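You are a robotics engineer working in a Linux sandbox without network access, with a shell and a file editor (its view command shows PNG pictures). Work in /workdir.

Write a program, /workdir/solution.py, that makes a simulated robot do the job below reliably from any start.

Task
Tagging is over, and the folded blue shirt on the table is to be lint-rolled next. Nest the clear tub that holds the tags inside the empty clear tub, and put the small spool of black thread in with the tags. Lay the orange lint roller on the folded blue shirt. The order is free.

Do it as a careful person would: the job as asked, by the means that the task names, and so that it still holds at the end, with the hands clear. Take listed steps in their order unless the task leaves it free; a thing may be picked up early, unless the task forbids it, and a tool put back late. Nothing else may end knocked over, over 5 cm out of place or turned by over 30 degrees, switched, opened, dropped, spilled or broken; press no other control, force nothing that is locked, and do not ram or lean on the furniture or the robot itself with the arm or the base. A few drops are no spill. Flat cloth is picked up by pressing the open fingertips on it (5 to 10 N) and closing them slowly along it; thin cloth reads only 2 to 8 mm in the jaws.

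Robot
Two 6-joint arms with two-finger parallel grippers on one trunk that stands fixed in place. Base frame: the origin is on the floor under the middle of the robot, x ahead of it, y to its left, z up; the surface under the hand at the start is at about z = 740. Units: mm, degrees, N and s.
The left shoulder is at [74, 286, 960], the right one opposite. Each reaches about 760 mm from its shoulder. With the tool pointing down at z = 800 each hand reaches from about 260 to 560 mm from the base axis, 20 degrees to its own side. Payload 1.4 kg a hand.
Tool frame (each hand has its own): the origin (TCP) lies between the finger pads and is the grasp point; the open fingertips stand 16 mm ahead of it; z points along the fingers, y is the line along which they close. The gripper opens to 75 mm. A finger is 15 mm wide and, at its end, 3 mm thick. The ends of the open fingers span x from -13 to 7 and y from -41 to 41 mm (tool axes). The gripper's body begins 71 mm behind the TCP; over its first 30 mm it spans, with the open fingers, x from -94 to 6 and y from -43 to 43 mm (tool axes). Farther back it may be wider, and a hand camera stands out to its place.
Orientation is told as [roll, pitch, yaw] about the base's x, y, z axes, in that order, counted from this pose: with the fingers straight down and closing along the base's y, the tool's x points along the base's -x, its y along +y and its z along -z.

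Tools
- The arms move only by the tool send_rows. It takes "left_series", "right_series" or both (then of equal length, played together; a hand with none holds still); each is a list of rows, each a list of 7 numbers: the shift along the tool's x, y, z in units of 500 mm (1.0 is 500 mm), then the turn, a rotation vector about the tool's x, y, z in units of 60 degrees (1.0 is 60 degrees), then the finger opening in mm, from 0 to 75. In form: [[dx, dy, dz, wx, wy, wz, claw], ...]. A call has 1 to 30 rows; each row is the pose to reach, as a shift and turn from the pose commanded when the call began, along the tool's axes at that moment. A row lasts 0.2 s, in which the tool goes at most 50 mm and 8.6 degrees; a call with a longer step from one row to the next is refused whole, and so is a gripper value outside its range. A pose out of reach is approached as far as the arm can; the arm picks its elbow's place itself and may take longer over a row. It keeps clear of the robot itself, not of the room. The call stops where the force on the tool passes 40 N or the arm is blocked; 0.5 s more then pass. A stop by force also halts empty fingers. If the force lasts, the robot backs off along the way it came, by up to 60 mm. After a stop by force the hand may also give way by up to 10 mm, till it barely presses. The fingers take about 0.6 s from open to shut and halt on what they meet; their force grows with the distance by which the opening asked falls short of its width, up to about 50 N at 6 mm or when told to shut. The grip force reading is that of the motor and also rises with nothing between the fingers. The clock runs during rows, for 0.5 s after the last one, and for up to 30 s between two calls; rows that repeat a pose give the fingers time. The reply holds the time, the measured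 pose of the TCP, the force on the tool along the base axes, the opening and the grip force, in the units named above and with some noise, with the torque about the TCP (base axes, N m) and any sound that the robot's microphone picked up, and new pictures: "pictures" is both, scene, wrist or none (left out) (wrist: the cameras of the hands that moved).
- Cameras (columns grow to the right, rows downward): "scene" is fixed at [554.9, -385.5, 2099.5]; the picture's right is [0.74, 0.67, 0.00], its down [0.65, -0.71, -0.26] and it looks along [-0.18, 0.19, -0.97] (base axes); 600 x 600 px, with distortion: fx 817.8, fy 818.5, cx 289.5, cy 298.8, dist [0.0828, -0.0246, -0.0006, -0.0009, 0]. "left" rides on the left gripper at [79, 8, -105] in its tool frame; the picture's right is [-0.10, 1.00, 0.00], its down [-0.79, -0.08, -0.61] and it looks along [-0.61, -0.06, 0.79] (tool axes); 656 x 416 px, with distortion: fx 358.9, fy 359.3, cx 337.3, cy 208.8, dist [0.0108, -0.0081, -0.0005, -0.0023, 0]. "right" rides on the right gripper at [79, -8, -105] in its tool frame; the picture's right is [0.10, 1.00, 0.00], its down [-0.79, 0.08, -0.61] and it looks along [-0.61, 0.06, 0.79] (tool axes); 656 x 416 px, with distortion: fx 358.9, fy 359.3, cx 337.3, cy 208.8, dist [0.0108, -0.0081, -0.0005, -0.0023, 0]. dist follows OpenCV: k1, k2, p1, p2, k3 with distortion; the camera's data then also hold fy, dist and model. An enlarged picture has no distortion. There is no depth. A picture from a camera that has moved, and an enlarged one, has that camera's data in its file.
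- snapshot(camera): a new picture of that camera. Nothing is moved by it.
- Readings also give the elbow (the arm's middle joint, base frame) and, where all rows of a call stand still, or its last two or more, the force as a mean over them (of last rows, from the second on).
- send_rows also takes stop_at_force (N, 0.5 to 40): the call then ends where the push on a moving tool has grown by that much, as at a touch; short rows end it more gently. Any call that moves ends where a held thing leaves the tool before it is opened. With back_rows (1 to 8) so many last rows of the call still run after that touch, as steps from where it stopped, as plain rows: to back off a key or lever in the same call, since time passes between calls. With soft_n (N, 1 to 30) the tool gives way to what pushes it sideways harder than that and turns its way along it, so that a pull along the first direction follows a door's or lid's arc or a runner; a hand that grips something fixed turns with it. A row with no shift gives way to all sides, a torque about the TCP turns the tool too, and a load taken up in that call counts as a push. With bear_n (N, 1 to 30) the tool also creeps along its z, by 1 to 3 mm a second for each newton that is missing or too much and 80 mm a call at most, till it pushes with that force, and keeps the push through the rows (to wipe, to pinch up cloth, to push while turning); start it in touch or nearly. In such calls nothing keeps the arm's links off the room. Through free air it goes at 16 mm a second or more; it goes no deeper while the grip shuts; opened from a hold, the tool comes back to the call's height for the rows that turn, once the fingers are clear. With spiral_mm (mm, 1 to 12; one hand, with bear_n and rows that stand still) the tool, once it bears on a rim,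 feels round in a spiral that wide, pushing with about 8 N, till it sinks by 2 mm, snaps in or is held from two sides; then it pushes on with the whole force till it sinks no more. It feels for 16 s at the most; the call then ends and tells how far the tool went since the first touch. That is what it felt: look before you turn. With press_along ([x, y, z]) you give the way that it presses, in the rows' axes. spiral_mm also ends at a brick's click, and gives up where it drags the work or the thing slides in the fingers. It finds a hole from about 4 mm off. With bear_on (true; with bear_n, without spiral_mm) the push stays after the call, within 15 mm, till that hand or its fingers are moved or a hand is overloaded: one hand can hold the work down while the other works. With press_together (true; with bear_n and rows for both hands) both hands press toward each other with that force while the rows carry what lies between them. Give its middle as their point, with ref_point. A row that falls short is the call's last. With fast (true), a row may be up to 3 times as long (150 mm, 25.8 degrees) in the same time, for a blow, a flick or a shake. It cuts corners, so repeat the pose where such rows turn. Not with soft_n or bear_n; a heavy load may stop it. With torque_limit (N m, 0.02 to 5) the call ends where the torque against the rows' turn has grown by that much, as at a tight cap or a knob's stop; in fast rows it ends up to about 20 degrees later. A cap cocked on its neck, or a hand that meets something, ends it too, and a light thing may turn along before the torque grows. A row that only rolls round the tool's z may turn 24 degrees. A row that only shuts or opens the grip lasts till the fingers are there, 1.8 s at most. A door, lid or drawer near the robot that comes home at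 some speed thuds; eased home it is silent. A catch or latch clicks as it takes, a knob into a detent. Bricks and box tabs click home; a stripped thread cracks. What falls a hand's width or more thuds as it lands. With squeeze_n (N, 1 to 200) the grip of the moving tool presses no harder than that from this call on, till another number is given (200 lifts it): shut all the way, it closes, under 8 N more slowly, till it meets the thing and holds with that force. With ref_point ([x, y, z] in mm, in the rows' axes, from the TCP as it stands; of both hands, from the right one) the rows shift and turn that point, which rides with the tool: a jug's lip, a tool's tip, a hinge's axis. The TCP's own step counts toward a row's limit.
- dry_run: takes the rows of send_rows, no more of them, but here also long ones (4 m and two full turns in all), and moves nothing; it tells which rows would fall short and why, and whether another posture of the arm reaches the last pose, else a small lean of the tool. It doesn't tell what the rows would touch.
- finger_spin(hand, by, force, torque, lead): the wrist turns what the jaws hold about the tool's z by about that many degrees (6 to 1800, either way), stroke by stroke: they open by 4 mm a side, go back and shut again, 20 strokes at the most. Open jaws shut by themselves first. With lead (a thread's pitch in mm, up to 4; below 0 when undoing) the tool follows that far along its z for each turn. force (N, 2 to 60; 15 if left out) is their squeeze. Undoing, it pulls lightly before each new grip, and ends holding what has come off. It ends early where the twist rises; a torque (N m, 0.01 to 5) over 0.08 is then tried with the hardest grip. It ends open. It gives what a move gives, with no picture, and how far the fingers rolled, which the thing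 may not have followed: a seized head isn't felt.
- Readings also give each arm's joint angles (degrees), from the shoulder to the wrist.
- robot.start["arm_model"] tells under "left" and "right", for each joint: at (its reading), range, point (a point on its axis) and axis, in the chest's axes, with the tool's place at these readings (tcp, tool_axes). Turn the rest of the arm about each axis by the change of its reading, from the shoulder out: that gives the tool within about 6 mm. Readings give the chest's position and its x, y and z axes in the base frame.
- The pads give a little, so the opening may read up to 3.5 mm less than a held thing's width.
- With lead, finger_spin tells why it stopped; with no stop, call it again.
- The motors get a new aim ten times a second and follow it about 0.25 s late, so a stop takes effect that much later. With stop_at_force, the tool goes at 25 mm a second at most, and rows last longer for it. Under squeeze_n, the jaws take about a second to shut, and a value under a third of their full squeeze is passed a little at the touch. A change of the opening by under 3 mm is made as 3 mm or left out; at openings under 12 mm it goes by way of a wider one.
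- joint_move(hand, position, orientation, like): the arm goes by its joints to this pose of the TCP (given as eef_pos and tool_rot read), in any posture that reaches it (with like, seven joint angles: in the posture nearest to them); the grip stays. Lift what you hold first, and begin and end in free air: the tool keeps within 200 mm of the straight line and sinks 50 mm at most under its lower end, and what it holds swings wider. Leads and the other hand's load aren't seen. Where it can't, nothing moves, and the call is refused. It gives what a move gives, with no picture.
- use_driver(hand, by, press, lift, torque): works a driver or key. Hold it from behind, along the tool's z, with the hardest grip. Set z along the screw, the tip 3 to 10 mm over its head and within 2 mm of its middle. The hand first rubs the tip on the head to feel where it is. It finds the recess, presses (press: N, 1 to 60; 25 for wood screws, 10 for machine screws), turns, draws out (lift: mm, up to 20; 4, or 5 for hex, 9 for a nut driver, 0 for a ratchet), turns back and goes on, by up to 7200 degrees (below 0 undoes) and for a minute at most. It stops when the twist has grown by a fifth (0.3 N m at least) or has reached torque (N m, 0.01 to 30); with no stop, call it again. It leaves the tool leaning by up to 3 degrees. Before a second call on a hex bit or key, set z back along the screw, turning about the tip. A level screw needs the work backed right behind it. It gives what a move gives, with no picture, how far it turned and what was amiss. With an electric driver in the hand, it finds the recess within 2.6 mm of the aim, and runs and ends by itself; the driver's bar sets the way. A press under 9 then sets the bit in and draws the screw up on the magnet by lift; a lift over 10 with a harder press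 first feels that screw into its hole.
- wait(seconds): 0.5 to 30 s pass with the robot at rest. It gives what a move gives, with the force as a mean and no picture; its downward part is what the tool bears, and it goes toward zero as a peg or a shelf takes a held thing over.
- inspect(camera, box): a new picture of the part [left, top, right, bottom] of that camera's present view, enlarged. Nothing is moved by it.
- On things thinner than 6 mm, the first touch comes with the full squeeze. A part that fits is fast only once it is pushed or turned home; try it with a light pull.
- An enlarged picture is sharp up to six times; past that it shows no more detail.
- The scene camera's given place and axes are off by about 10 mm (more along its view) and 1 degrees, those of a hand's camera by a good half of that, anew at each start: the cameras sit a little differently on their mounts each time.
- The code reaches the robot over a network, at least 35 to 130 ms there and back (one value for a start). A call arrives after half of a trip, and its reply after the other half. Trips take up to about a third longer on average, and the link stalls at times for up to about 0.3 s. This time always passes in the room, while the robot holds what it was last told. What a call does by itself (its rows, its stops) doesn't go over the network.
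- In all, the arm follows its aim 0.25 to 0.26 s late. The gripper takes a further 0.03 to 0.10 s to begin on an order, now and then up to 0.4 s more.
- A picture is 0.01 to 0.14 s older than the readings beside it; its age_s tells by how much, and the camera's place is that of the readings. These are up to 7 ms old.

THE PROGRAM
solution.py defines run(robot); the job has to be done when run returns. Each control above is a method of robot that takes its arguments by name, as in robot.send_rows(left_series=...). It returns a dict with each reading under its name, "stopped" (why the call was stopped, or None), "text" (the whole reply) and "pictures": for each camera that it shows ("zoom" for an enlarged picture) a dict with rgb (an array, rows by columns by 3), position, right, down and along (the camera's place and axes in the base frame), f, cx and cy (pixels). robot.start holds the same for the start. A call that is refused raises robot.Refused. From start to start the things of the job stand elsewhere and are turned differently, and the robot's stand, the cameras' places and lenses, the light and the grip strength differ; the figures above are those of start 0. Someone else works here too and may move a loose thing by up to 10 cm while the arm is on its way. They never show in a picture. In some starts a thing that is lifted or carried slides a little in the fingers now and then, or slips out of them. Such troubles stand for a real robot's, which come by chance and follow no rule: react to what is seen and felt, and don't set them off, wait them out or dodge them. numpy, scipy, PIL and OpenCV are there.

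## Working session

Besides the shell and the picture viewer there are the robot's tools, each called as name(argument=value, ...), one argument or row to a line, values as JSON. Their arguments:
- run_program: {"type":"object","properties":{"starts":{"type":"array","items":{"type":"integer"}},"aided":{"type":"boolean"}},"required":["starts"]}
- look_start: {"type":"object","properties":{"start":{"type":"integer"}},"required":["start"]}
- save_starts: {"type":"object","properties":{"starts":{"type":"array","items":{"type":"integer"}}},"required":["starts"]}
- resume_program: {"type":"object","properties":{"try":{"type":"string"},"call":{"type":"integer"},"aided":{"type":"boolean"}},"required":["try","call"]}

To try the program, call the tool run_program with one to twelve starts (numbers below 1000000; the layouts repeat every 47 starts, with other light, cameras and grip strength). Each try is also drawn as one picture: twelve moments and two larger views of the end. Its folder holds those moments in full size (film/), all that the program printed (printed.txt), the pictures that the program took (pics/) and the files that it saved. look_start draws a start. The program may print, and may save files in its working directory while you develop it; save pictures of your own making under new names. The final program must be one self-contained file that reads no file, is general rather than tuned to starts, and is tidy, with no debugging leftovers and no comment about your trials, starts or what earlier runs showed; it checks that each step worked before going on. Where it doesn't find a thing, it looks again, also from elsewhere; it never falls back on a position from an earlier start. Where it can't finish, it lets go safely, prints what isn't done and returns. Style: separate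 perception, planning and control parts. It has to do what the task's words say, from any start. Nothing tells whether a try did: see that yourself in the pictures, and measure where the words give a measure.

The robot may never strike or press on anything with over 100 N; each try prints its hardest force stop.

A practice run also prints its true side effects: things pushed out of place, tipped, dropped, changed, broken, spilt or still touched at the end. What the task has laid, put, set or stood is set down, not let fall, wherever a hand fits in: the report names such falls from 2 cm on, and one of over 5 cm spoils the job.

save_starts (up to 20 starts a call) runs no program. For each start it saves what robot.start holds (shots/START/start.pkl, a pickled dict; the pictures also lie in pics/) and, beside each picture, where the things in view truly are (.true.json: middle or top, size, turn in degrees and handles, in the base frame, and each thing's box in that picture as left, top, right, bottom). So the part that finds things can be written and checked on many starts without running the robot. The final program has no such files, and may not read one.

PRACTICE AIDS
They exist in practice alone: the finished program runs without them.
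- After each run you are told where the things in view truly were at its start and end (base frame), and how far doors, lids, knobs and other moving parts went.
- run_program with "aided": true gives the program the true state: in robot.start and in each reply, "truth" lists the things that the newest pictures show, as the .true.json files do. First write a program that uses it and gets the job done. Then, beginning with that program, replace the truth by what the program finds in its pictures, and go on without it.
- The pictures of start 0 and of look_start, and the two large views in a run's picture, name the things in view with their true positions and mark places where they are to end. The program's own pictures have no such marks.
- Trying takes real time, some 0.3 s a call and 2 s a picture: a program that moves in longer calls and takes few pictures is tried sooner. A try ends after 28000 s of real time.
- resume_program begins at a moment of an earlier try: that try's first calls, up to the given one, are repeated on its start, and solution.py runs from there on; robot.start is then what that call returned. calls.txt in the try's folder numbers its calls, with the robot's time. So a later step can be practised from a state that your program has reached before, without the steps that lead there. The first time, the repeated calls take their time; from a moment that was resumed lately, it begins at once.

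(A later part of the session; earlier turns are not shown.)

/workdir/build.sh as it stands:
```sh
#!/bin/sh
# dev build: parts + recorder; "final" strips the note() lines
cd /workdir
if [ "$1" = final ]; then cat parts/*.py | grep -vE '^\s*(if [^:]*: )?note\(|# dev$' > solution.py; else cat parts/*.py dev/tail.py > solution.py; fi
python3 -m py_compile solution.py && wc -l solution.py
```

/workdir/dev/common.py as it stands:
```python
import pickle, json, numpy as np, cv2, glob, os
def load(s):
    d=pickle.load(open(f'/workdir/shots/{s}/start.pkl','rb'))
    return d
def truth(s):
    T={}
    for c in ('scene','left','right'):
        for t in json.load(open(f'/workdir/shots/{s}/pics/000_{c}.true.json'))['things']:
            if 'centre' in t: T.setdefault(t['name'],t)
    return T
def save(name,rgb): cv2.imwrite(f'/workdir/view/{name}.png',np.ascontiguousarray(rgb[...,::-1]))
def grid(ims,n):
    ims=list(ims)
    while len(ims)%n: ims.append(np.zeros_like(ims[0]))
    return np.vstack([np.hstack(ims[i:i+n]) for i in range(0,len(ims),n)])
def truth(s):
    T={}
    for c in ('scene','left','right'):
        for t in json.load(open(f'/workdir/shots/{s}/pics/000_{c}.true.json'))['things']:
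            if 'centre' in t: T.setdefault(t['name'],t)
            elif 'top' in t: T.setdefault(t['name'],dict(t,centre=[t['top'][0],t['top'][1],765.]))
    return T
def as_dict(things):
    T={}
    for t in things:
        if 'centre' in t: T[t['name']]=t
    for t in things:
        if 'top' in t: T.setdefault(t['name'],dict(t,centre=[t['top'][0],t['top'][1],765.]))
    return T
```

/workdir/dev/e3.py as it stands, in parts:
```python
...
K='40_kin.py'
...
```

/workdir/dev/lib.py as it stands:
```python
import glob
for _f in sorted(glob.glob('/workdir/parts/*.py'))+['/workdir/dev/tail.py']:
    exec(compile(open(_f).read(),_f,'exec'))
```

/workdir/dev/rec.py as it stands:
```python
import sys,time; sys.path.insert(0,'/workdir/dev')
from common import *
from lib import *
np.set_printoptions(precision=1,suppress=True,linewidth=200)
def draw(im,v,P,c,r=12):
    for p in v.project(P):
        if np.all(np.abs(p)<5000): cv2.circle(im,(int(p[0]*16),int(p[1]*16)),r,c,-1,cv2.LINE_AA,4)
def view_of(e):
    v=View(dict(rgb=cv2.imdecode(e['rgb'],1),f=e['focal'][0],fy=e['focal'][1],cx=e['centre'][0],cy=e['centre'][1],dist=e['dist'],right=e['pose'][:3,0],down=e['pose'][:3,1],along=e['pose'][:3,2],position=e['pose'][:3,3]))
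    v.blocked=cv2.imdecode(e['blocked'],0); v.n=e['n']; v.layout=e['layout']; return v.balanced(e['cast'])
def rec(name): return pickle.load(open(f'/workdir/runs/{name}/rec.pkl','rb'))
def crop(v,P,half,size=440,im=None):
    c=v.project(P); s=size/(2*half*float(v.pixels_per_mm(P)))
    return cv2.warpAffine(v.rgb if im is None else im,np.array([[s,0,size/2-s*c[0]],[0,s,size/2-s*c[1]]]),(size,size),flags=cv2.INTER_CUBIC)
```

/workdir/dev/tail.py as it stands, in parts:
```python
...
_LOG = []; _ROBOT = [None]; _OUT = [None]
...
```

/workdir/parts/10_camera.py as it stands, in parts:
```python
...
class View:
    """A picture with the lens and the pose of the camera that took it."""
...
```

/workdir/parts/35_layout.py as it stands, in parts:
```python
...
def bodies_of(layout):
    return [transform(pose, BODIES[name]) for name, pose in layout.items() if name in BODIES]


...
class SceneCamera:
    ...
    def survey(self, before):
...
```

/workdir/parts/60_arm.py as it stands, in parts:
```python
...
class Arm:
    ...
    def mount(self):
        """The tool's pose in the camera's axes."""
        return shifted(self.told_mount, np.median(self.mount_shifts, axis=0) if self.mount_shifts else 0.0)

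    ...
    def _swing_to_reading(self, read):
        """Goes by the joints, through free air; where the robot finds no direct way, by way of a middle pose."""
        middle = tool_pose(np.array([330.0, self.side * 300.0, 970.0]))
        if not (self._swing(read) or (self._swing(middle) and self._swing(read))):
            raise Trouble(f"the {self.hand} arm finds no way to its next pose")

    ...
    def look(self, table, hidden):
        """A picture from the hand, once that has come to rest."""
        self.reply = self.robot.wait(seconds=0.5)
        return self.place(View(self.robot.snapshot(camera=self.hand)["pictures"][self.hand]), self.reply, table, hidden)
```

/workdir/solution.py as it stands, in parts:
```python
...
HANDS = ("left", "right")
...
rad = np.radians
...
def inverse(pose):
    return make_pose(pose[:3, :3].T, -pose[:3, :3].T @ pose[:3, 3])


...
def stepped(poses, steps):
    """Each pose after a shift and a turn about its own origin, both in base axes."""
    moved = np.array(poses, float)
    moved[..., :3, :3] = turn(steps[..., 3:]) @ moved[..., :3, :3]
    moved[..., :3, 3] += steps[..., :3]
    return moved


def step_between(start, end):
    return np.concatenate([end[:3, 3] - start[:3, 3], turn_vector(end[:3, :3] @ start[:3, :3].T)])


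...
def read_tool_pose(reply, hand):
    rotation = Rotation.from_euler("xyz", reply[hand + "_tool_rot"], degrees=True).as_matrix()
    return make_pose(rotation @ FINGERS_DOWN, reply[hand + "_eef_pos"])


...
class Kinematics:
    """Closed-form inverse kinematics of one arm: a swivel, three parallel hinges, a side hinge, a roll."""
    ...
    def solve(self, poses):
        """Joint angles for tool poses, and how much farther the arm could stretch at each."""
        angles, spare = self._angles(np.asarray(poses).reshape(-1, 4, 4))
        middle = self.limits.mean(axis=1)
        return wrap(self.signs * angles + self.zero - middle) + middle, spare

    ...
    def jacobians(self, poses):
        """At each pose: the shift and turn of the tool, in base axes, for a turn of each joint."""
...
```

View /workdir/view/a.png

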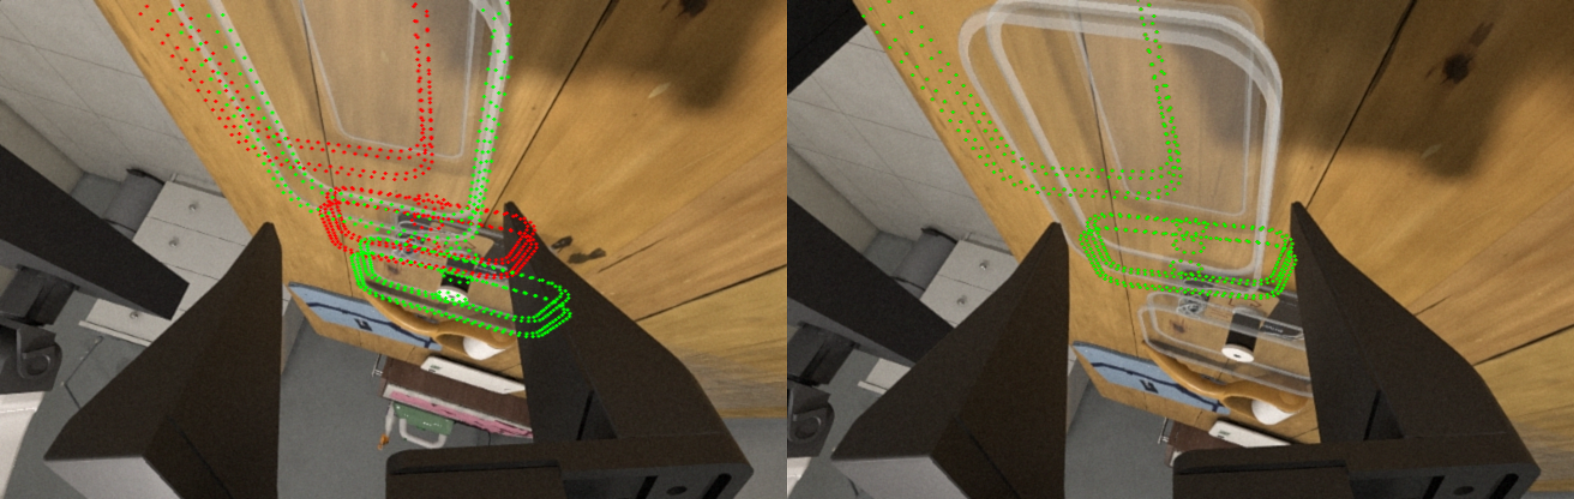

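```bash
cd /workdir && ./build.sh && cat >> solution.py <<'E'

def fk(K, q, guess):
    pose = guess
    for _ in range(60):
        d = rad(np.delete(np.array(q, float), 2)) - K.solve(pose)[0][0]
        pose = stepped(pose, K.jacobians(pose[None])[0] @ np.clip(d, -.1, .1))
    return pose
def _run(robot):
    job = Job(robot); job.survey(); arm = job.arms['left']; K = arm.kinematics; g = read_tool_pose(robot.start, 'left')
    arm.calibration.learn0 = arm.calibration.learn
    Q=[(20,100,72),(35,75,72),(42,62,72),(48,52,72),(54,42,72),(60,32,72),(60,32,62),(60,32,50),(54,42,50),(48,52,50),(42,62,50),(48,52,62),(48,52,78),(35,75,80),(35,75,50)]
    for i,(a,b,c) in enumerate(Q):
        q=[20,a,0,b,c,90,0]; p=fk(K,q,g)
        try: arm._swing_to_reading(p)
        except Trouble as e: print(q,e); continue
        robot.wait(seconds=2.0)
        if i==2: arm.calibration.learn=lambda *a: None
        v=arm.look(job.scene.table, bodies_of(job.layout)); e=_LOG[-1]
        s=step_between(e['pose']@arm.mount(), e['seen']@arm.mount())
        print((a,b,c), p[:3,3].round(), 'spare %.0f'%K.solve(p)[1][0], (np.array(arm.reply['left_joint angles'])-q)[[1,3,4]].round(1), arm.reply['left_ft_force'][0], 'ag %.2f'%getattr(v,'agreement',0), s[:3].round(1), np.degrees(s[3:]).round(1))
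    print(np.degrees(arm.calibration.values[7:13]).round(1))
E
```

```text
2466 solution.py
```

run_program(
  starts=[17],
)

```text
start 17: the program ran to its end; ended at 101 s after 73 calls; force stops 1, the hardest at 40 N; side effects: none; picture: runs/018_start17/film.png
truly, at the start (base frame, mm): tag tub middle [545.0, -105.0, 765.0], turned 94.0 degrees; lower plastic tub top [465.0, 86.0, 742.0], turned -172.0 degrees; thread spool middle [326.0, -168.0, 761.0], turned -26.0 degrees; tag tub top [545.0, -105.0, 742.0], turned 94.0 degrees; lint roller middle [541.0, -318.0, 763.0], turned -91.0 degrees; folded blue shirt middle [453.0, -531.0, 742.0], its own corners [[560.0, -486.0, 741.0], [568.0, -539.0, 741.0], [534.0, -443.0, 742.0], [558.0, -588.0, 743.0]], 30% lying open; hank of tag string middle [491.0, -117.0, 753.0]; shirt button middle [400.0, -539.0, 744.0], turned -81.0 degrees; tag string middle [506.0, -77.0, 748.0]; strung brown hang tag middle [534.0, -106.0, 747.0], turned -1.0 degrees; lower plastic tub middle [465.0, 86.0, 765.0], turned -172.0 degrees; bare black tag card middle [527.0, -95.0, 746.0], turned 93.0 degrees; bare black tag card middle [526.0, -95.0, 743.0], turned 94.0 degrees; shirt button middle [497.0, -524.0, 746.0], turned -81.0 degrees; bare black tag card middle [556.0, -93.0, 743.0], turned 94.0 degrees; strung black hang tag middle [568.0, -104.0, 747.0], turned 179.0 degrees
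truly, at the end (base frame, mm): tag tub middle [545.0, -105.0, 765.0], turned 94.0 degrees; lower plastic tub top [465.0, 86.0, 742.0], turned -172.0 degrees; thread spool middle [326.0, -168.0, 761.0], turned -26.0 degrees; tag tub top [545.0, -105.0, 742.0], turned 94.0 degrees; lint roller middle [541.0, -318.0, 763.0], turned -91.0 degrees; folded blue shirt middle [453.0, -531.0, 742.0], its own corners [[560.0, -486.0, 741.0], [568.0, -539.0, 741.0], [534.0, -443.0, 742.0], [558.0, -588.0, 743.0]], 30% lying open; lower plastic tub middle [465.0, 86.0, 765.0], turned -172.0 degrees; tag string middle [506.0, -77.0, 748.0]; bare black tag card middle [527.0, -95.0, 746.0], turned 93.0 degrees; bare black tag card middle [525.0, -95.0, 745.0], turned 96.0 degrees; bare black tag card middle [532.0, -94.0, 744.0], turned 94.0 degrees; bare black tag card middle [526.0, -95.0, 743.0], turned 94.0 degrees; bare black tag card middle [556.0, -93.0, 743.0], turned 94.0 degrees; strung brown hang tag middle [534.0, -106.0, 747.0], turned -1.0 degrees; strung black hang tag middle [568.0, -104.0, 747.0], turned 179.0 degrees; hank of tag string middle [491.0, -117.0, 753.0]
truly, parts that move: sticky roll turns from 0 (shut) to 360 (open) degrees: -5.9 at the start, -5.9 to -5.9 on the way, -5.9 at the end
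(20, 100, 72) [304. 211. 912.] spare 139 [-1.1  0.9 -0.1] -5.6 ag 0.81 [ 0.3  0.3 -0.2] [0.1 0.  0.1]
(35, 75, 72) [407. 174. 910.] spare 72 [-0.7  0.3 -0.3] -4.4 ag 0.91 [-0.3  0.9  0.1] [0.  0.1 0. ]
(42, 62, 72) [456. 156. 912.] spare 45 [-0.5  0.2 -0.1] -5.7 ag 0.89 [-1.9  1.8 -0.3] [-0.   0.2  0. ]
(48, 52, 72) [490. 144. 909.] spare 28 [-0.3  0.5  0. ] -2.5 ag 0.85 [-5.3  2.1 -1.7] [ 0.1  0.3 -0.1]
(54, 42, 72) [521. 132. 905.] spare 16 [-0.9  0.5 -0.3] -7.9 ag 0.84 [-9.9  3.7 -3.7] [ 0.1  0.2 -0.1]
(60, 32, 72) [548. 122. 900.] spare 7 [-1.3  1.9 -4.2] -10.2 ag 0.81 [-18.8   6.9  -7.1] [ 0.  -0.2 -0.1]
(60, 32, 62) [587. 108. 908.] spare 7 [-0.8  2.2 -0.2] -14.8 ag 0.80 [-21.1   7.5  -7. ] [ 0.2  0.3 -0.1]
(60, 32, 50) [632.  92. 927.] spare 7 [-1.6  1.9 -1. ] -15.7 ag 0.90 [-21.2   7.9  -7.3] [-0.   0.3 -0.4]
(54, 42, 50) [606. 101. 925.] spare 16 [1.3 0.1 0.2] 13.2 ag 0.85 [-11.7   3.7  -5.4] [ 0.1  0.5 -0.2]
(48, 52, 50) [577. 112. 923.] spare 28 [ 1.2 -0.4  0.5] 10.2 ag 0.82 [-7.4  2.3 -3.7] [ 0.2  0.4 -0.2]
(42, 62, 50) [543. 124. 920.] spare 45 [ 0.5 -0.5  0.2] 6.0 ag 0.83 [-4.8  1.1 -2.7] [ 0.2  0.3 -0.1]
(48, 52, 62) [530. 129. 911.] spare 28 [-0.8  1.2 -0.6] -9.0 ag 0.82 [-6.   0.9 -2.6] [ 0.2  0.1 -0.2]
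(48, 52, 78) [466. 152. 912.] spare 28 [-0.4  0.  -2. ] -5.5 ag 0.86 [-3.8  0.9 -1.7] [-0.1  0.  -0.2]
(35, 75, 80) [377. 185. 920.] spare 72 [ 0.6 -0.5 -0.3] 6.0 ag 0.89 [-0.7  0.1 -1.3] [ 0.1  0.1 -0.1]
(35, 75, 50) [495. 142. 908.] spare 72 [ 0.5  0.1 -0.2] 1.1 ag 0.85 [-3.4  1.4 -2.5] [ 0.   0.2 -0.2]
[-0.1  0.   0.2  7.1  1.6 -1.4]
real 141 s, cpu 27 s
```

```bash
cd /workdir && cp solution.py dev/exp_stretch.py
cd dev && cat t64.py t56.py && python3 - <<'E'
from rec import *
import glob
seen=set()
for d in sorted(glob.glob('../runs/01[1-5]_*'))[::-1]:
    name=d.split('/')[-1]; s=name.split('start')[1]
    if s in seen: continue
    seen.add(s)
    st,calls,LOG=rec(name); out=name
    for h in HANDS:
        M=inverse(View(st['pictures'][h]).read_pose)@read_tool_pose(st,h); K=Kinematics(st,h); P=[]
        for e in LOG:
            if e['kind']=='look' and e.get('seen') is not None and calls[e['n']-1][0]=='snapshot' and calls[e['n']-1][1]['camera']==h:
                r=e['read_pose']@M; P.append(np.degrees(K.jacobians(r[None])[0][3:,3]@step_between(r,e['seen']@M)[3:]))
        out+='  %s %5.1f'%(h,np.median(P) if P else np.nan)
    print(out)
E
```

```text
# sequential prediction error of the present Calibration on obs.pkl
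from rec import *
O=pickle.load(open('obs.pkl','rb')); np.set_printoptions(precision=1,formatter={'float':lambda x:'%5.1f'%x}); R=[]
for name in sorted({o['name'] for o in O}):
    S=[o for o in O if o['name']==name and o['cam'] is not None]; st=rec(name)[0]
    C=Calibration({h:Kinematics(st,h) for h in HANDS}); C.anchor(S[0]['base']); got={h:[] for h in HANDS}
    for o in S:
        t=o['cam']@o['mount']; e=step_between(C.true_pose(o['h'],o['read']),t); R.append((len(got[o['h']]),o['gap']<11,o['agree'],np.linalg.norm(e[:3]),name,o['n']))
        if name+':'+o['h'] in sys.argv: print(o['n'],round(o['gap']),round(o['agree'],2),e*[1,1,1,57.3,57.3,57.3])
        if o['gap']>11: got[o['h']].append((o['read'],t)); C.learn(o['h'],*map(np.array,zip(*got[o['h']])))
for t,S in (('first',[r for r in R if r[0]==1]),('free',[r for r in R if r[0]>1 and not r[1]]),('held',[r for r in R if r[1] and r[2]>0.75])):
    print(t,len(S),np.percentile([r[3] for r in S],[50,90,100]).round(1),[(r[4],r[5],round(float(r[3]),1)) for r in sorted(S,key=lambda r:-r[3])[:4]])
# register every recorded look (also with a tub held) -> obs.pkl ; for runs >= 014
from rec import *
import re,glob,io,contextlib,os
from multiprocessing import Pool
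def one(name):
    st,calls,LOG=rec(name); E=[e for e in LOG if e['kind']=='layout']; txt=open(f'/workdir/runs/{name}/log.txt').read()
    b=re.search(r'platform \[(\S+) (\S+)\] (\S+)',txt).groups()
    L=[l for l in txt.splitlines() if re.match(r'@\d+ look (left|right|scene)',l)]; K=[e for e in LOG if e['kind']=='look']; out=[]; cur=None
    shifts={h:[] for h in HANDS}
    for e,l in zip(K,L):
        h=l.split()[2]
        if h=='scene': continue
        s=([x for x in E if x['n']<=e['n']] or E)[-1]
        if s is not cur: cur=s; lay={k:p for k,p in s['layout'].items() if k!='shirt'}; T=TableMap(view_of(s),bodies_of(lay))
        told=inverse(View(st['pictures'][h]).read_pose)@read_tool_pose(st,h)
        first=not(calls[e['n']-1][0]=='snapshot' and calls[e['n']-1][1]['camera']==h)
        r=st if first else next(r for n,k,r in calls[:e['n']][::-1] if h+'_eef_pos' in r)
        read=e['read_pose']@told; gap=r[h+'_finger_gap']; v=view_of(e)
        if gap>74.5:
            w=view_of(e); w.blocked[:]=0; w.pose=e['read_pose']; f=find_open_fingers(w,read)
            if f.share>0.75: shifts[h].append((inverse(w.pose)@f.pose)[:3,3]-told[:3,3])
        hid=bodies_of(lay)
        if gap<11:
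            tool=v.pose@told; hid=hid+[transform(tool,lattice((110,110),(130,130),(0,1))+[0,0,z]) for z in (0,)] if False else hid
        model=v.pose; ok=T.locate(v,True,hid)
        out.append(dict(name=name,h=h,n=e['n'],gap=gap,read=read,cam=v.pose if ok else None,model=model,agree=getattr(v,'agreement',0),told=told,joints=r[h+'_joint angles'],base=flat_pose(float(b[0]),float(b[1]),rad(float(b[2])),0.)))
    for o in out: o['mount']=shifted(o['told'],np.median(shifts[o['h']],axis=0) if shifts[o['h']] else 0.)
    return out
if __name__=='__main__':
    O=pickle.load(open('obs.pkl','rb')) if os.path.exists('obs.pkl') else []
    names=[d.split('/')[-1] for d in sorted(glob.glob('/workdir/runs/0*')) if d.split('/')[-1]>='014' and os.path.exists(d+'/rec.pkl')]
    O+=sum(Pool(2).map(one,[n for n in names if n not in {o['name'] for o in O}]),[]); pickle.dump(O,open('obs.pkl','wb'))
015_start24  left  -2.1  right   2.4
015_start23  left   1.7  right  -0.5
015_start22  left   0.9  right   4.0
015_start20  left   0.0  right   1.7
015_start17  left   8.2  right   0.2
015_start11  left   nan  right   3.7
014_start6  left   6.3  right  -3.1
014_start21  left  -5.3  right   0.6
014_start19  left   nan  right   2.1
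014_start18  left  -3.7  right   4.0
013_start8  left   nan  right   nan
013_start38  left   nan  right   nan
013_start15  left   nan  right   nan
013_start13  left   nan  right   nan
012_start9  left   nan  right   nan
012_start5  left   nan  right   nan
012_start31  left   nan  right   nan
012_start26  left   nan  right   nan
012_start16  left   nan  right   nan
012_start12  left   nan  right   nan
011_start3  left   nan  right   nan
011_start14  left   nan  right   nan
011_start10  left   nan  right   nan
011_start1  left   nan  right   nan
```

run_program(
  starts=[21],
)

```text
start 21: the program ran to its end; ended at 93 s after 71 calls; force stops 0; side effects: none; picture: runs/019_start21/film.png
truly, at the start (base frame, mm): tag tub middle [382.0, -21.0, 765.0], turned 24.0 degrees; lower plastic tub top [434.0, 205.0, 742.0], turned -114.0 degrees; thread spool middle [329.0, -218.0, 761.0], turned -158.0 degrees; tag tub top [382.0, -21.0, 742.0], turned 24.0 degrees; lint roller middle [639.0, -47.0, 763.0], turned 165.0 degrees; folded blue shirt middle [453.0, -481.0, 742.0], its own corners [[560.0, -437.0, 741.0], [568.0, -489.0, 741.0], [534.0, -393.0, 742.0], [558.0, -538.0, 743.0]], 30% lying open; tag string middle [374.0, -73.0, 746.0]; length of tag string middle [411.0, -74.0, 744.0]; strung black hang tag middle [391.0, -42.0, 747.0], turned 109.0 degrees; bare black tag card middle [397.0, -27.0, 743.0], turned 24.0 degrees; bare black tag card middle [395.0, -22.0, 745.0], turned 24.0 degrees; strung brown hang tag middle [377.0, -10.0, 747.0], turned -71.0 degrees; bare black tag card middle [386.0, -1.0, 746.0], turned 22.0 degrees; bare black tag card middle [385.0, 1.0, 745.0], turned 26.0 degrees; lower plastic tub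 middle [434.0, 205.0, 765.0], turned -114.0 degrees; hank of tag string middle [352.0, 26.0, 753.0]
truly, at the end (base frame, mm): tag tub middle [382.0, -21.0, 765.0], turned 24.0 degrees; lower plastic tub top [434.0, 205.0, 742.0], turned -114.0 degrees; thread spool middle [329.0, -218.0, 761.0], turned -158.0 degrees; tag tub top [382.0, -21.0, 742.0], turned 24.0 degrees; lint roller middle [639.0, -47.0, 763.0], turned 165.0 degrees; folded blue shirt middle [453.0, -481.0, 742.0], its own corners [[560.0, -437.0, 741.0], [568.0, -489.0, 741.0], [534.0, -393.0, 742.0], [558.0, -538.0, 743.0]], 30% lying open; lower plastic tub middle [434.0, 205.0, 765.0], turned -114.0 degrees; tag string middle [396.0, 26.0, 748.0]; hank of tag string middle [352.0, 26.0, 753.0]; bare black tag card middle [386.0, -1.0, 746.0], turned 22.0 degrees; strung brown hang tag middle [377.0, -10.0, 747.0], turned -71.0 degrees; bare black tag card middle [397.0, -27.0, 743.0], turned 24.0 degrees; strung black hang tag middle [391.0, -42.0, 747.0], turned 109.0 degrees; length of tag string middle [411.0, -74.0, 744.0]; tag string middle [374.0, -73.0, 746.0]; sticky roll middle [616.0, -129.0, 763.0], turned to -5.7 degrees (shut 0.0, open 360.0)
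truly, parts that move: sticky roll turns from 0 (shut) to 360 (open) degrees: -5.7 at the start, -5.7 to -5.7 on the way, -5.7 at the end
(20, 100, 72) [304. 211. 911.] spare 139 [-0.4 -0.3 -0.1] 0.5 ag 0.84 [ 1.   0.6 -0.6] [-0.  -0.1  0.1]
(35, 75, 72) [408. 174. 910.] spare 72 [-0.6  0.4  0.3] -4.7 ag 0.91 [ 0.2  0.4 -0.2] [ 0.1  0.  -0. ]
(42, 62, 72) [456. 156. 912.] spare 45 [-0.4  0.   0.8] -6.3 ag 0.90 [-0.6  0.1 -1. ] [ 0.1 -0.2  0. ]
(48, 52, 72) [490. 143. 909.] spare 28 [-0.5  0.1  0.9] -5.7 ag 0.89 [-1.3  0.6 -1.3] [ 0.1 -0.2 -0. ]
(54, 42, 72) [521. 132. 905.] spare 16 [-0.2 -1.3  1.2] 3.9 ag 0.90 [-2.2  0.7 -1.9] [ 0.1 -0.4 -0. ]
(60, 32, 72) [548. 122. 900.] spare 7 [ 1.7 -1.5  1.4] 9.7 ag 0.87 [-6.8  2.2 -3.2] [ 0.2 -0.3 -0.1]
(60, 32, 62) [588. 108. 908.] spare 7 [-0.1  0.1  0. ] -3.4 ag 0.91 [-6.4  2.8 -2.9] [ 0.1 -0.6 -0.1]
(60, 32, 50) [632.  92. 927.] spare 7 [-0.9  0.8 -1. ] -4.0 ag 0.00 [0. 0. 0.] [0. 0. 0.]
(54, 42, 50) [606. 101. 925.] spare 16 [-0.4  1.2 -1. ] -7.9 ag 0.96 [-2.1  1.5 -0. ] [ 0.1 -0.7 -0. ]
(48, 52, 50) [577. 112. 923.] spare 28 [ 1.1  1.  -0.9] -2.1 ag 0.94 [-0.2  1.2 -0.7] [ 0.1 -0.7 -0. ]
(42, 62, 50) [544. 124. 920.] spare 45 [ 0.7  0.1 -0.5] 0.5 ag 0.93 [ 0.2 -0.1 -0.3] [ 0.2 -0.7  0. ]
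(48, 52, 62) [530. 129. 911.] spare 28 [-0.8  0.6 -0.3] -6.2 ag 0.90 [-0.5  0.3 -1. ] [ 0.2 -0.6  0. ]
(48, 52, 78) [466. 152. 911.] spare 28 [-0.4  0.4 -0.6] 0.5 ag 0.89 [-0.4  1.  -1.1] [ 0.2 -0.2  0.1]
(35, 75, 80) [377. 185. 920.] spare 72 [ 0.6  0.7 -0.4] -0.4 ag 0.90 [ 0.9  1.3 -0.7] [ 0.1 -0.1  0.1]
(35, 75, 50) [495. 142. 908.] spare 72 [ 0.4  0.2 -0.1] 3.1 ag 0.92 [ 1.   1.  -0.3] [ 0.  -0.4 -0. ]
[-0.4 -0.  -0.1 -5.2 -1.2 -1.1]
real 146 s, cpu 22 s
```

```bash
cd /workdir; ls; wc -l parts/*; cat build.sh
```

```text
__pycache__
build.sh
dev
parts
parts_013
pics
runs
shots
solution.py
start0
view
   134 parts/00_head.py
   150 parts/10_camera.py
   175 parts/20_map.py
   142 parts/25_fit.py
    73 parts/28_hand.py
   443 parts/30_things.py
   182 parts/35_layout.py
   162 parts/40_kin.py
   345 parts/50_plan.py
   143 parts/60_arm.py
   485 parts/70_job.py
  2434 total
#!/bin/sh
# dev build: parts + recorder; "final" strips the note() lines
cd /workdir
if [ "$1" = final ]; then cat parts/*.py | grep -vE '^\s*(if [^:]*: )?note\(|# dev$' > solution.py; else cat parts/*.py dev/tail.py > solution.py; fi
python3 -m py_compile solution.py && wc -l solution.py
```

```bash
cd /workdir; cat parts/00_head.py parts/40_kin.py
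```

```text
"""Nest the tag tub in the empty tub, put the spool in with the tags, lay the lint roller on the shirt.

Units are mm, radians and N unless a name says otherwise. Poses are 4 x 4 matrices.
"""
import copy
import itertools
from dataclasses import dataclass

import cv2
import numpy as np
from scipy.ndimage import maximum_filter1d
from scipy.optimize import differential_evolution
from scipy.spatial.transform import Rotation

TABLE_Z = 740.0
HANDS = ("left", "right")
THINGS = ("tag tub", "empty tub", "spool", "roller", "shirt")
UP = np.array([0.0, 0.0, 1.0])
FINGERS_DOWN = np.diag([-1.0, 1.0, -1.0])
rad = np.radians


# ======================================================================================
# Geometry
# ======================================================================================

def make_pose(rotation=np.eye(3), position=(0.0, 0.0, 0.0)):
    pose = np.eye(4)
    pose[:3, :3] = rotation
    pose[:3, 3] = position
    return pose


def turn(vector):
    return Rotation.from_rotvec(vector).as_matrix()


def turn_vector(rotation):
    return Rotation.from_matrix(rotation).as_rotvec()


def flat_pose(x, y, yaw, z=TABLE_Z):
    return make_pose(turn([0.0, 0.0, yaw]), (x, y, z))


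def inverse(pose):
    return make_pose(pose[:3, :3].T, -pose[:3, :3].T @ pose[:3, 3])


def transform(pose, points):
    return np.asarray(points, float) @ pose[:3, :3].T + pose[:3, 3]


def placed(poses, points):
    """The points as carried by each of the poses."""
    poses = np.asarray(poses)
    return points @ poses[:, :3, :3].transpose(0, 2, 1) + poses[:, None, :3, 3]


def shifted(pose, shift):
    return make_pose(pose[:3, :3], pose[:3, 3] + shift)


def raised(pose, height):
    return shifted(pose, height * UP)


def drawn_back(poses, distance):
    return poses @ make_pose(position=(0.0, 0.0, -distance))


def stepped(poses, steps):
    """Each pose after a shift and a turn about its own origin, both in base axes."""
    moved = np.array(poses, float)
    moved[..., :3, :3] = turn(steps[..., 3:]) @ moved[..., :3, :3]
    moved[..., :3, 3] += steps[..., :3]
    return moved


def step_between(start, end):
    return np.concatenate([end[:3, 3] - start[:3, 3], turn_vector(end[:3, :3] @ start[:3, :3].T)])


def angles_to(poses, pose):
    return np.arccos(np.clip((np.sum(poses[:, :3, :3] * pose[:3, :3], axis=(1, 2)) - 1) / 2, -1.0, 1.0))


def yaw_of(pose):
    return np.arctan2(pose[1, 0], pose[0, 0])


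def tilt_of(pose):
    return np.arccos(np.clip(pose[2, 2], -1.0, 1.0))


def levelled(pose, z=TABLE_Z):
    return flat_pose(pose[0, 3], pose[1, 3], yaw_of(pose), z)


def gap_between(a, b):
    """Distance and angle from one pose to another."""
    return (np.linalg.norm(a[:3, 3] - b[:3, 3]),
            np.linalg.norm(turn_vector(a[:3, :3].T @ b[:3, :3])))


def is_near(a, b, distance, degrees):
    return bool(np.all(np.less(gap_between(a, b), (distance, rad(degrees)))))


def blend(a, b, share):
    rotation = a[:3, :3] @ turn(share * turn_vector(a[:3, :3].T @ b[:3, :3]))
    return make_pose(rotation, a[:3, 3] + share * (b[:3, 3] - a[:3, 3]))


def legs(start, end, longest, widest):
    """Poses after `start` up to `end`, in even steps of at most that length and turn."""
    distance, angle = gap_between(start, end)
    count = int(np.ceil(max(distance / longest, angle / widest, 1e-3)))
    return [blend(start, end, (k + 1) / count) for k in range(count)]


def unit(vectors):
    vectors = np.asarray(vectors, float)
    return vectors / np.maximum(np.linalg.norm(vectors, axis=-1, keepdims=True), 1e-9)


def wrap(angle, period=2 * np.pi):
    return (angle + period / 2) % period - period / 2


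def read_tool_pose(reply, hand):
    rotation = Rotation.from_euler("xyz", reply[hand + "_tool_rot"], degrees=True).as_matrix()
    return make_pose(rotation @ FINGERS_DOWN, reply[hand + "_eef_pos"])


# ======================================================================================
# Planning: the arms
# ======================================================================================

class Kinematics:
    """Closed-form inverse kinematics of one arm: a swivel, three parallel hinges, a side hinge, a roll."""

    JOINTS = [0, 1, 3, 4, 5, 6]

    def __init__(self, start, hand):
        model = start["arm_model"][hand]
        chest = make_pose(np.array(start["chest axes"], float).T, start["chest position"])
        points = transform(chest, model["point"])[self.JOINTS]
        axes = unit(np.array(model["axis"], float)[self.JOINTS] @ chest[:3, :3].T)
        tool = chest @ make_pose(np.array(model["tool_axes"], float).T, model["tcp"])
        self.limits = rad(np.array(model["range"], float)[self.JOINTS])
        self.base = points[0, :2]
        self.shoulder = np.array([np.linalg.norm(points[1, :2] - self.base), points[1, 2]])
        self.upper_arm = np.linalg.norm(points[2] - points[1])
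        self.forearm = np.linalg.norm(points[3] - points[2])
        wrist = points[5] + axes[5] * ((points[4] - points[5]) @ axes[5])
        self.wrist_link = np.linalg.norm(wrist - points[3])
        self.wrist_in_tool = transform(inverse(tool), wrist)
        outward = unit(np.append(points[3, :2] - self.base, 0.0))
        across = np.cross(UP, outward)
        side_axis = unit(np.cross(across, tool[:3, 2]))
        own_axes = np.array([UP, across, across, across, -side_axis, tool[:3, 2]])
        self.signs = np.sign(np.sum(own_axes * axes, axis=1))
        angles = self._angles(tool[None])[0][0]
        self.zero = wrap(rad(np.array(model["at"], float)[self.JOINTS]) - self.signs * angles)

    def _angles(self, poses):
        tool_y, tool_z = poses[:, :3, 1], poses[:, :3, 2]
        wrist = poses[:, :3, :3] @ self.wrist_in_tool + poses[:, :3, 3]
        offset = wrist[:, :2] - self.base
        swivel = np.arctan2(offset[:, 1], offset[:, 0])
        outward = np.stack([np.cos(swivel), np.sin(swivel), 0 * swivel], axis=1)
        across = np.cross(UP, outward)
        link_pitch = np.arctan2(-tool_z[:, 2], np.sum(tool_z * outward, axis=1))
        out = np.linalg.norm(offset, axis=1) - self.wrist_link * np.cos(link_pitch) - self.shoulder[0]
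        up = wrist[:, 2] + self.wrist_link * np.sin(link_pitch) - self.shoulder[1]
        span = np.hypot(out, up)
        a, b = self.upper_arm, self.forearm
        bend = np.arccos(np.clip((span ** 2 - a * a - b * b) / (2 * a * b), -1.0, 1.0))
        lift = np.arctan2(-up, out) - np.arctan2(b * np.sin(bend), a + b * np.cos(bend))
        side = np.arcsin(np.clip(np.sum(tool_z * across, axis=1), -1.0, 1.0))
        side_axis = unit(np.cross(across, tool_z))
        unrolled_y = np.cross(tool_z, side_axis)
        roll = np.arctan2(-np.sum(tool_y * side_axis, axis=1), np.sum(tool_y * unrolled_y, axis=1))
        angles = np.stack([swivel, lift, bend, link_pitch - lift - bend, side, roll], axis=1)
        return angles, a + b - span

    def solve(self, poses):
        """Joint angles for tool poses, and how much farther the arm could stretch at each."""
        angles, spare = self._angles(np.asarray(poses).reshape(-1, 4, 4))
        middle = self.limits.mean(axis=1)
        return wrap(self.signs * angles + self.zero - middle) + middle, spare

    def margin(self, poses):
        """Room left to the nearest limit, in mm of stretch or degrees of a joint; below zero is out of reach."""
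        joints, spare = self.solve(poses)
        room = np.minimum(joints - self.limits[:, 0], self.limits[:, 1] - joints)
        return np.minimum(np.degrees(room.min(axis=1)), spare)

    def within_reach(self, pose):
        """The pose, drawn toward the arm's base and down if it lies just out of reach."""
        inward = unit(np.append(self.base - pose[:2, 3], 0.0)) - 0.5 * UP
        poses = np.array([shifted(pose, distance * inward) for distance in np.arange(25.0)])
        return poses[np.argmax(self.margin(poses) > 1.5)]

    def readings(self, pose):
        return np.insert(np.degrees(self.solve(pose)[0][0]), 2, 0.0).tolist()

    def jacobians(self, poses):
        """At each pose: the shift and turn of the tool, in base axes, for a turn of each joint."""
        swivel, lift, bend = self._angles(poses)[0].T[:3, :, None]
        outward, tool_z = np.hstack([np.cos(swivel), np.sin(swivel), 0 * swivel]), poses[:, :3, 2]
        across, wrist = np.cross(UP, outward), poses[:, :3, :3] @ self.wrist_in_tool + poses[:, :3, 3]
        foot = np.append(self.base, self.shoulder[1]) + 0 * outward
        shoulder = foot + self.shoulder[0] * outward
        elbow = shoulder + self.upper_arm * (np.cos(lift) * outward - np.sin(lift) * UP)
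        hinge = elbow + self.forearm * (np.cos(lift + bend) * outward - np.sin(lift + bend) * UP)
        axes = np.stack([UP + 0 * outward, across, across, across, unit(np.cross(tool_z, across)), tool_z], axis=1)
        arms = poses[:, None, :3, 3] - np.stack([foot, shoulder, elbow, hinge, wrist, wrist], axis=1)
        return np.concatenate([np.cross(axes, arms), axes], axis=2).transpose(0, 2, 1) * self.signs


class Calibration:
    """How the tool's true pose on the table map differs from its reading.

    The difference is a small shift, turn and scale of the map and, for each arm, an offset of each joint, an offset of
    the tool on the wrist, and the sag of the hinges. The arm's errors turn the tool everywhere, but leave its place
    as read at one pose in the middle of its work. All are learnt from the located pictures; one that disagrees with
    the rest counts little.
    """

    MIDDLE, ARM_MIDDLE = np.array([450.0, 0.0, TABLE_Z]), np.array([380.0, 0.0, TABLE_Z + 20.0])
    NOISE = np.concatenate([[1.0] * 3, rad([0.18] * 3)])
    MAP_SPREAD = np.concatenate([[30.0, 30.0, 1.6], rad([0.6, 0.6, 1.0]), [0.003]])
    ARM_SPREAD = np.concatenate([rad([0.5, 0.8, 0.5, 3.0, 1.4, 2.4]), [1.2, 1.2, 3.3], rad([0.4] * 3),
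                                 rad([0.15, 0.05, 0.4]) / 100])

    def __init__(self, kinematics):
        self.kinematics = kinematics
        self.spread = np.concatenate([self.MAP_SPREAD, self.ARM_SPREAD, self.ARM_SPREAD])
        self.expected = self.values = np.zeros(len(self.spread))
        self.seen, self.seen_base = {}, None
        self.at_middle = {hand: arm.jacobians(tool_pose(np.append(arm.base, 0.0) + self.ARM_MIDDLE)[None])[0]
                          for hand, arm in kinematics.items()}

    def anchor(self, base):
        """Takes in where the robot's base frame is seen to be on the map."""
        self.seen_base = base
        self.expected[:6] = step_between(make_pose(position=self.MIDDLE), base @ make_pose(position=self.MIDDLE))
        self.spread[[0, 1, 5]] = 2.0, 3.0, rad(0.2)

    def _slopes(self, hand, reads):
        slopes, arms = np.zeros((len(reads), 6, len(self.spread))), reads[:, :3, 3] - self.MIDDLE
        slopes[:, :, :6] = np.eye(6)
        slopes[:, :3, 3:6] = np.cross(arms[:, None], np.eye(3))
        slopes[:, :3, 6] = arms
        own = slopes[:, :, len(self.MAP_SPREAD) + len(self.ARM_SPREAD) * HANDS.index(hand):]
        own[:, :, :6] = jacobians = self.kinematics[hand].jacobians(reads)
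        own[:, :3, :6] -= self.at_middle[hand][:3]
        own[:, :3, 6:9] = own[:, 3:, 9:12] = reads[:, :3, :3]
        own[:, :, 12:15] = jacobians[:, :, 1:4] * own[:, 2:3, 1:4]
        return slopes

    def learn(self, hand, reads, trues):
        """Takes in all poses that this hand's tool has been seen at, with their readings."""
        self.seen[hand] = self._slopes(hand, reads), np.array([step_between(*pair) for pair in zip(reads, trues)])
        slopes, errors = (np.concatenate(parts) for parts in zip(*self.seen.values()))
        slopes, errors, weights = slopes / self.NOISE[:, None], errors / self.NOISE, np.ones(len(errors))
        for _ in range(8):
            self.values = np.linalg.solve(np.einsum("n,nij,nik->jk", weights, slopes, slopes) + np.diag(self.spread ** -2),
                                          np.einsum("n,nij,ni->j", weights, slopes, errors) + self.expected / self.spread ** 2)
            weights = 1 / (1 + np.mean((errors - slopes @ self.values) ** 2, axis=1) / 3)

    def _errors(self, hand, reads):
        return self._slopes(hand, reads) @ self.values

    def true_pose(self, hand, read):
        return stepped(read, self._errors(hand, read[None])[0])

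    def read_poses(self, hand, trues, rounds=3):
        trues = np.asarray(trues).reshape(-1, 4, 4)
        reads = inverse(self.base()) @ trues
        for _ in range(rounds):
            reads = stepped(trues, -self._errors(hand, reads))
        return reads

    def base(self):
        """The robot's base frame on the map."""
        if self.seen_base is not None:
            return self.seen_base
        rotation = turn(self.values[3:6])
        return make_pose(rotation, self.values[:3] + self.MIDDLE - rotation @ self.MIDDLE)

    def margin(self, hand, poses):
        """The arm's room to its limits at true poses of the tool, which may come in an array of any shape."""
        return self.kinematics[hand].margin(self.read_poses(hand, poses, 1)).reshape(np.shape(poses)[:-2])
```

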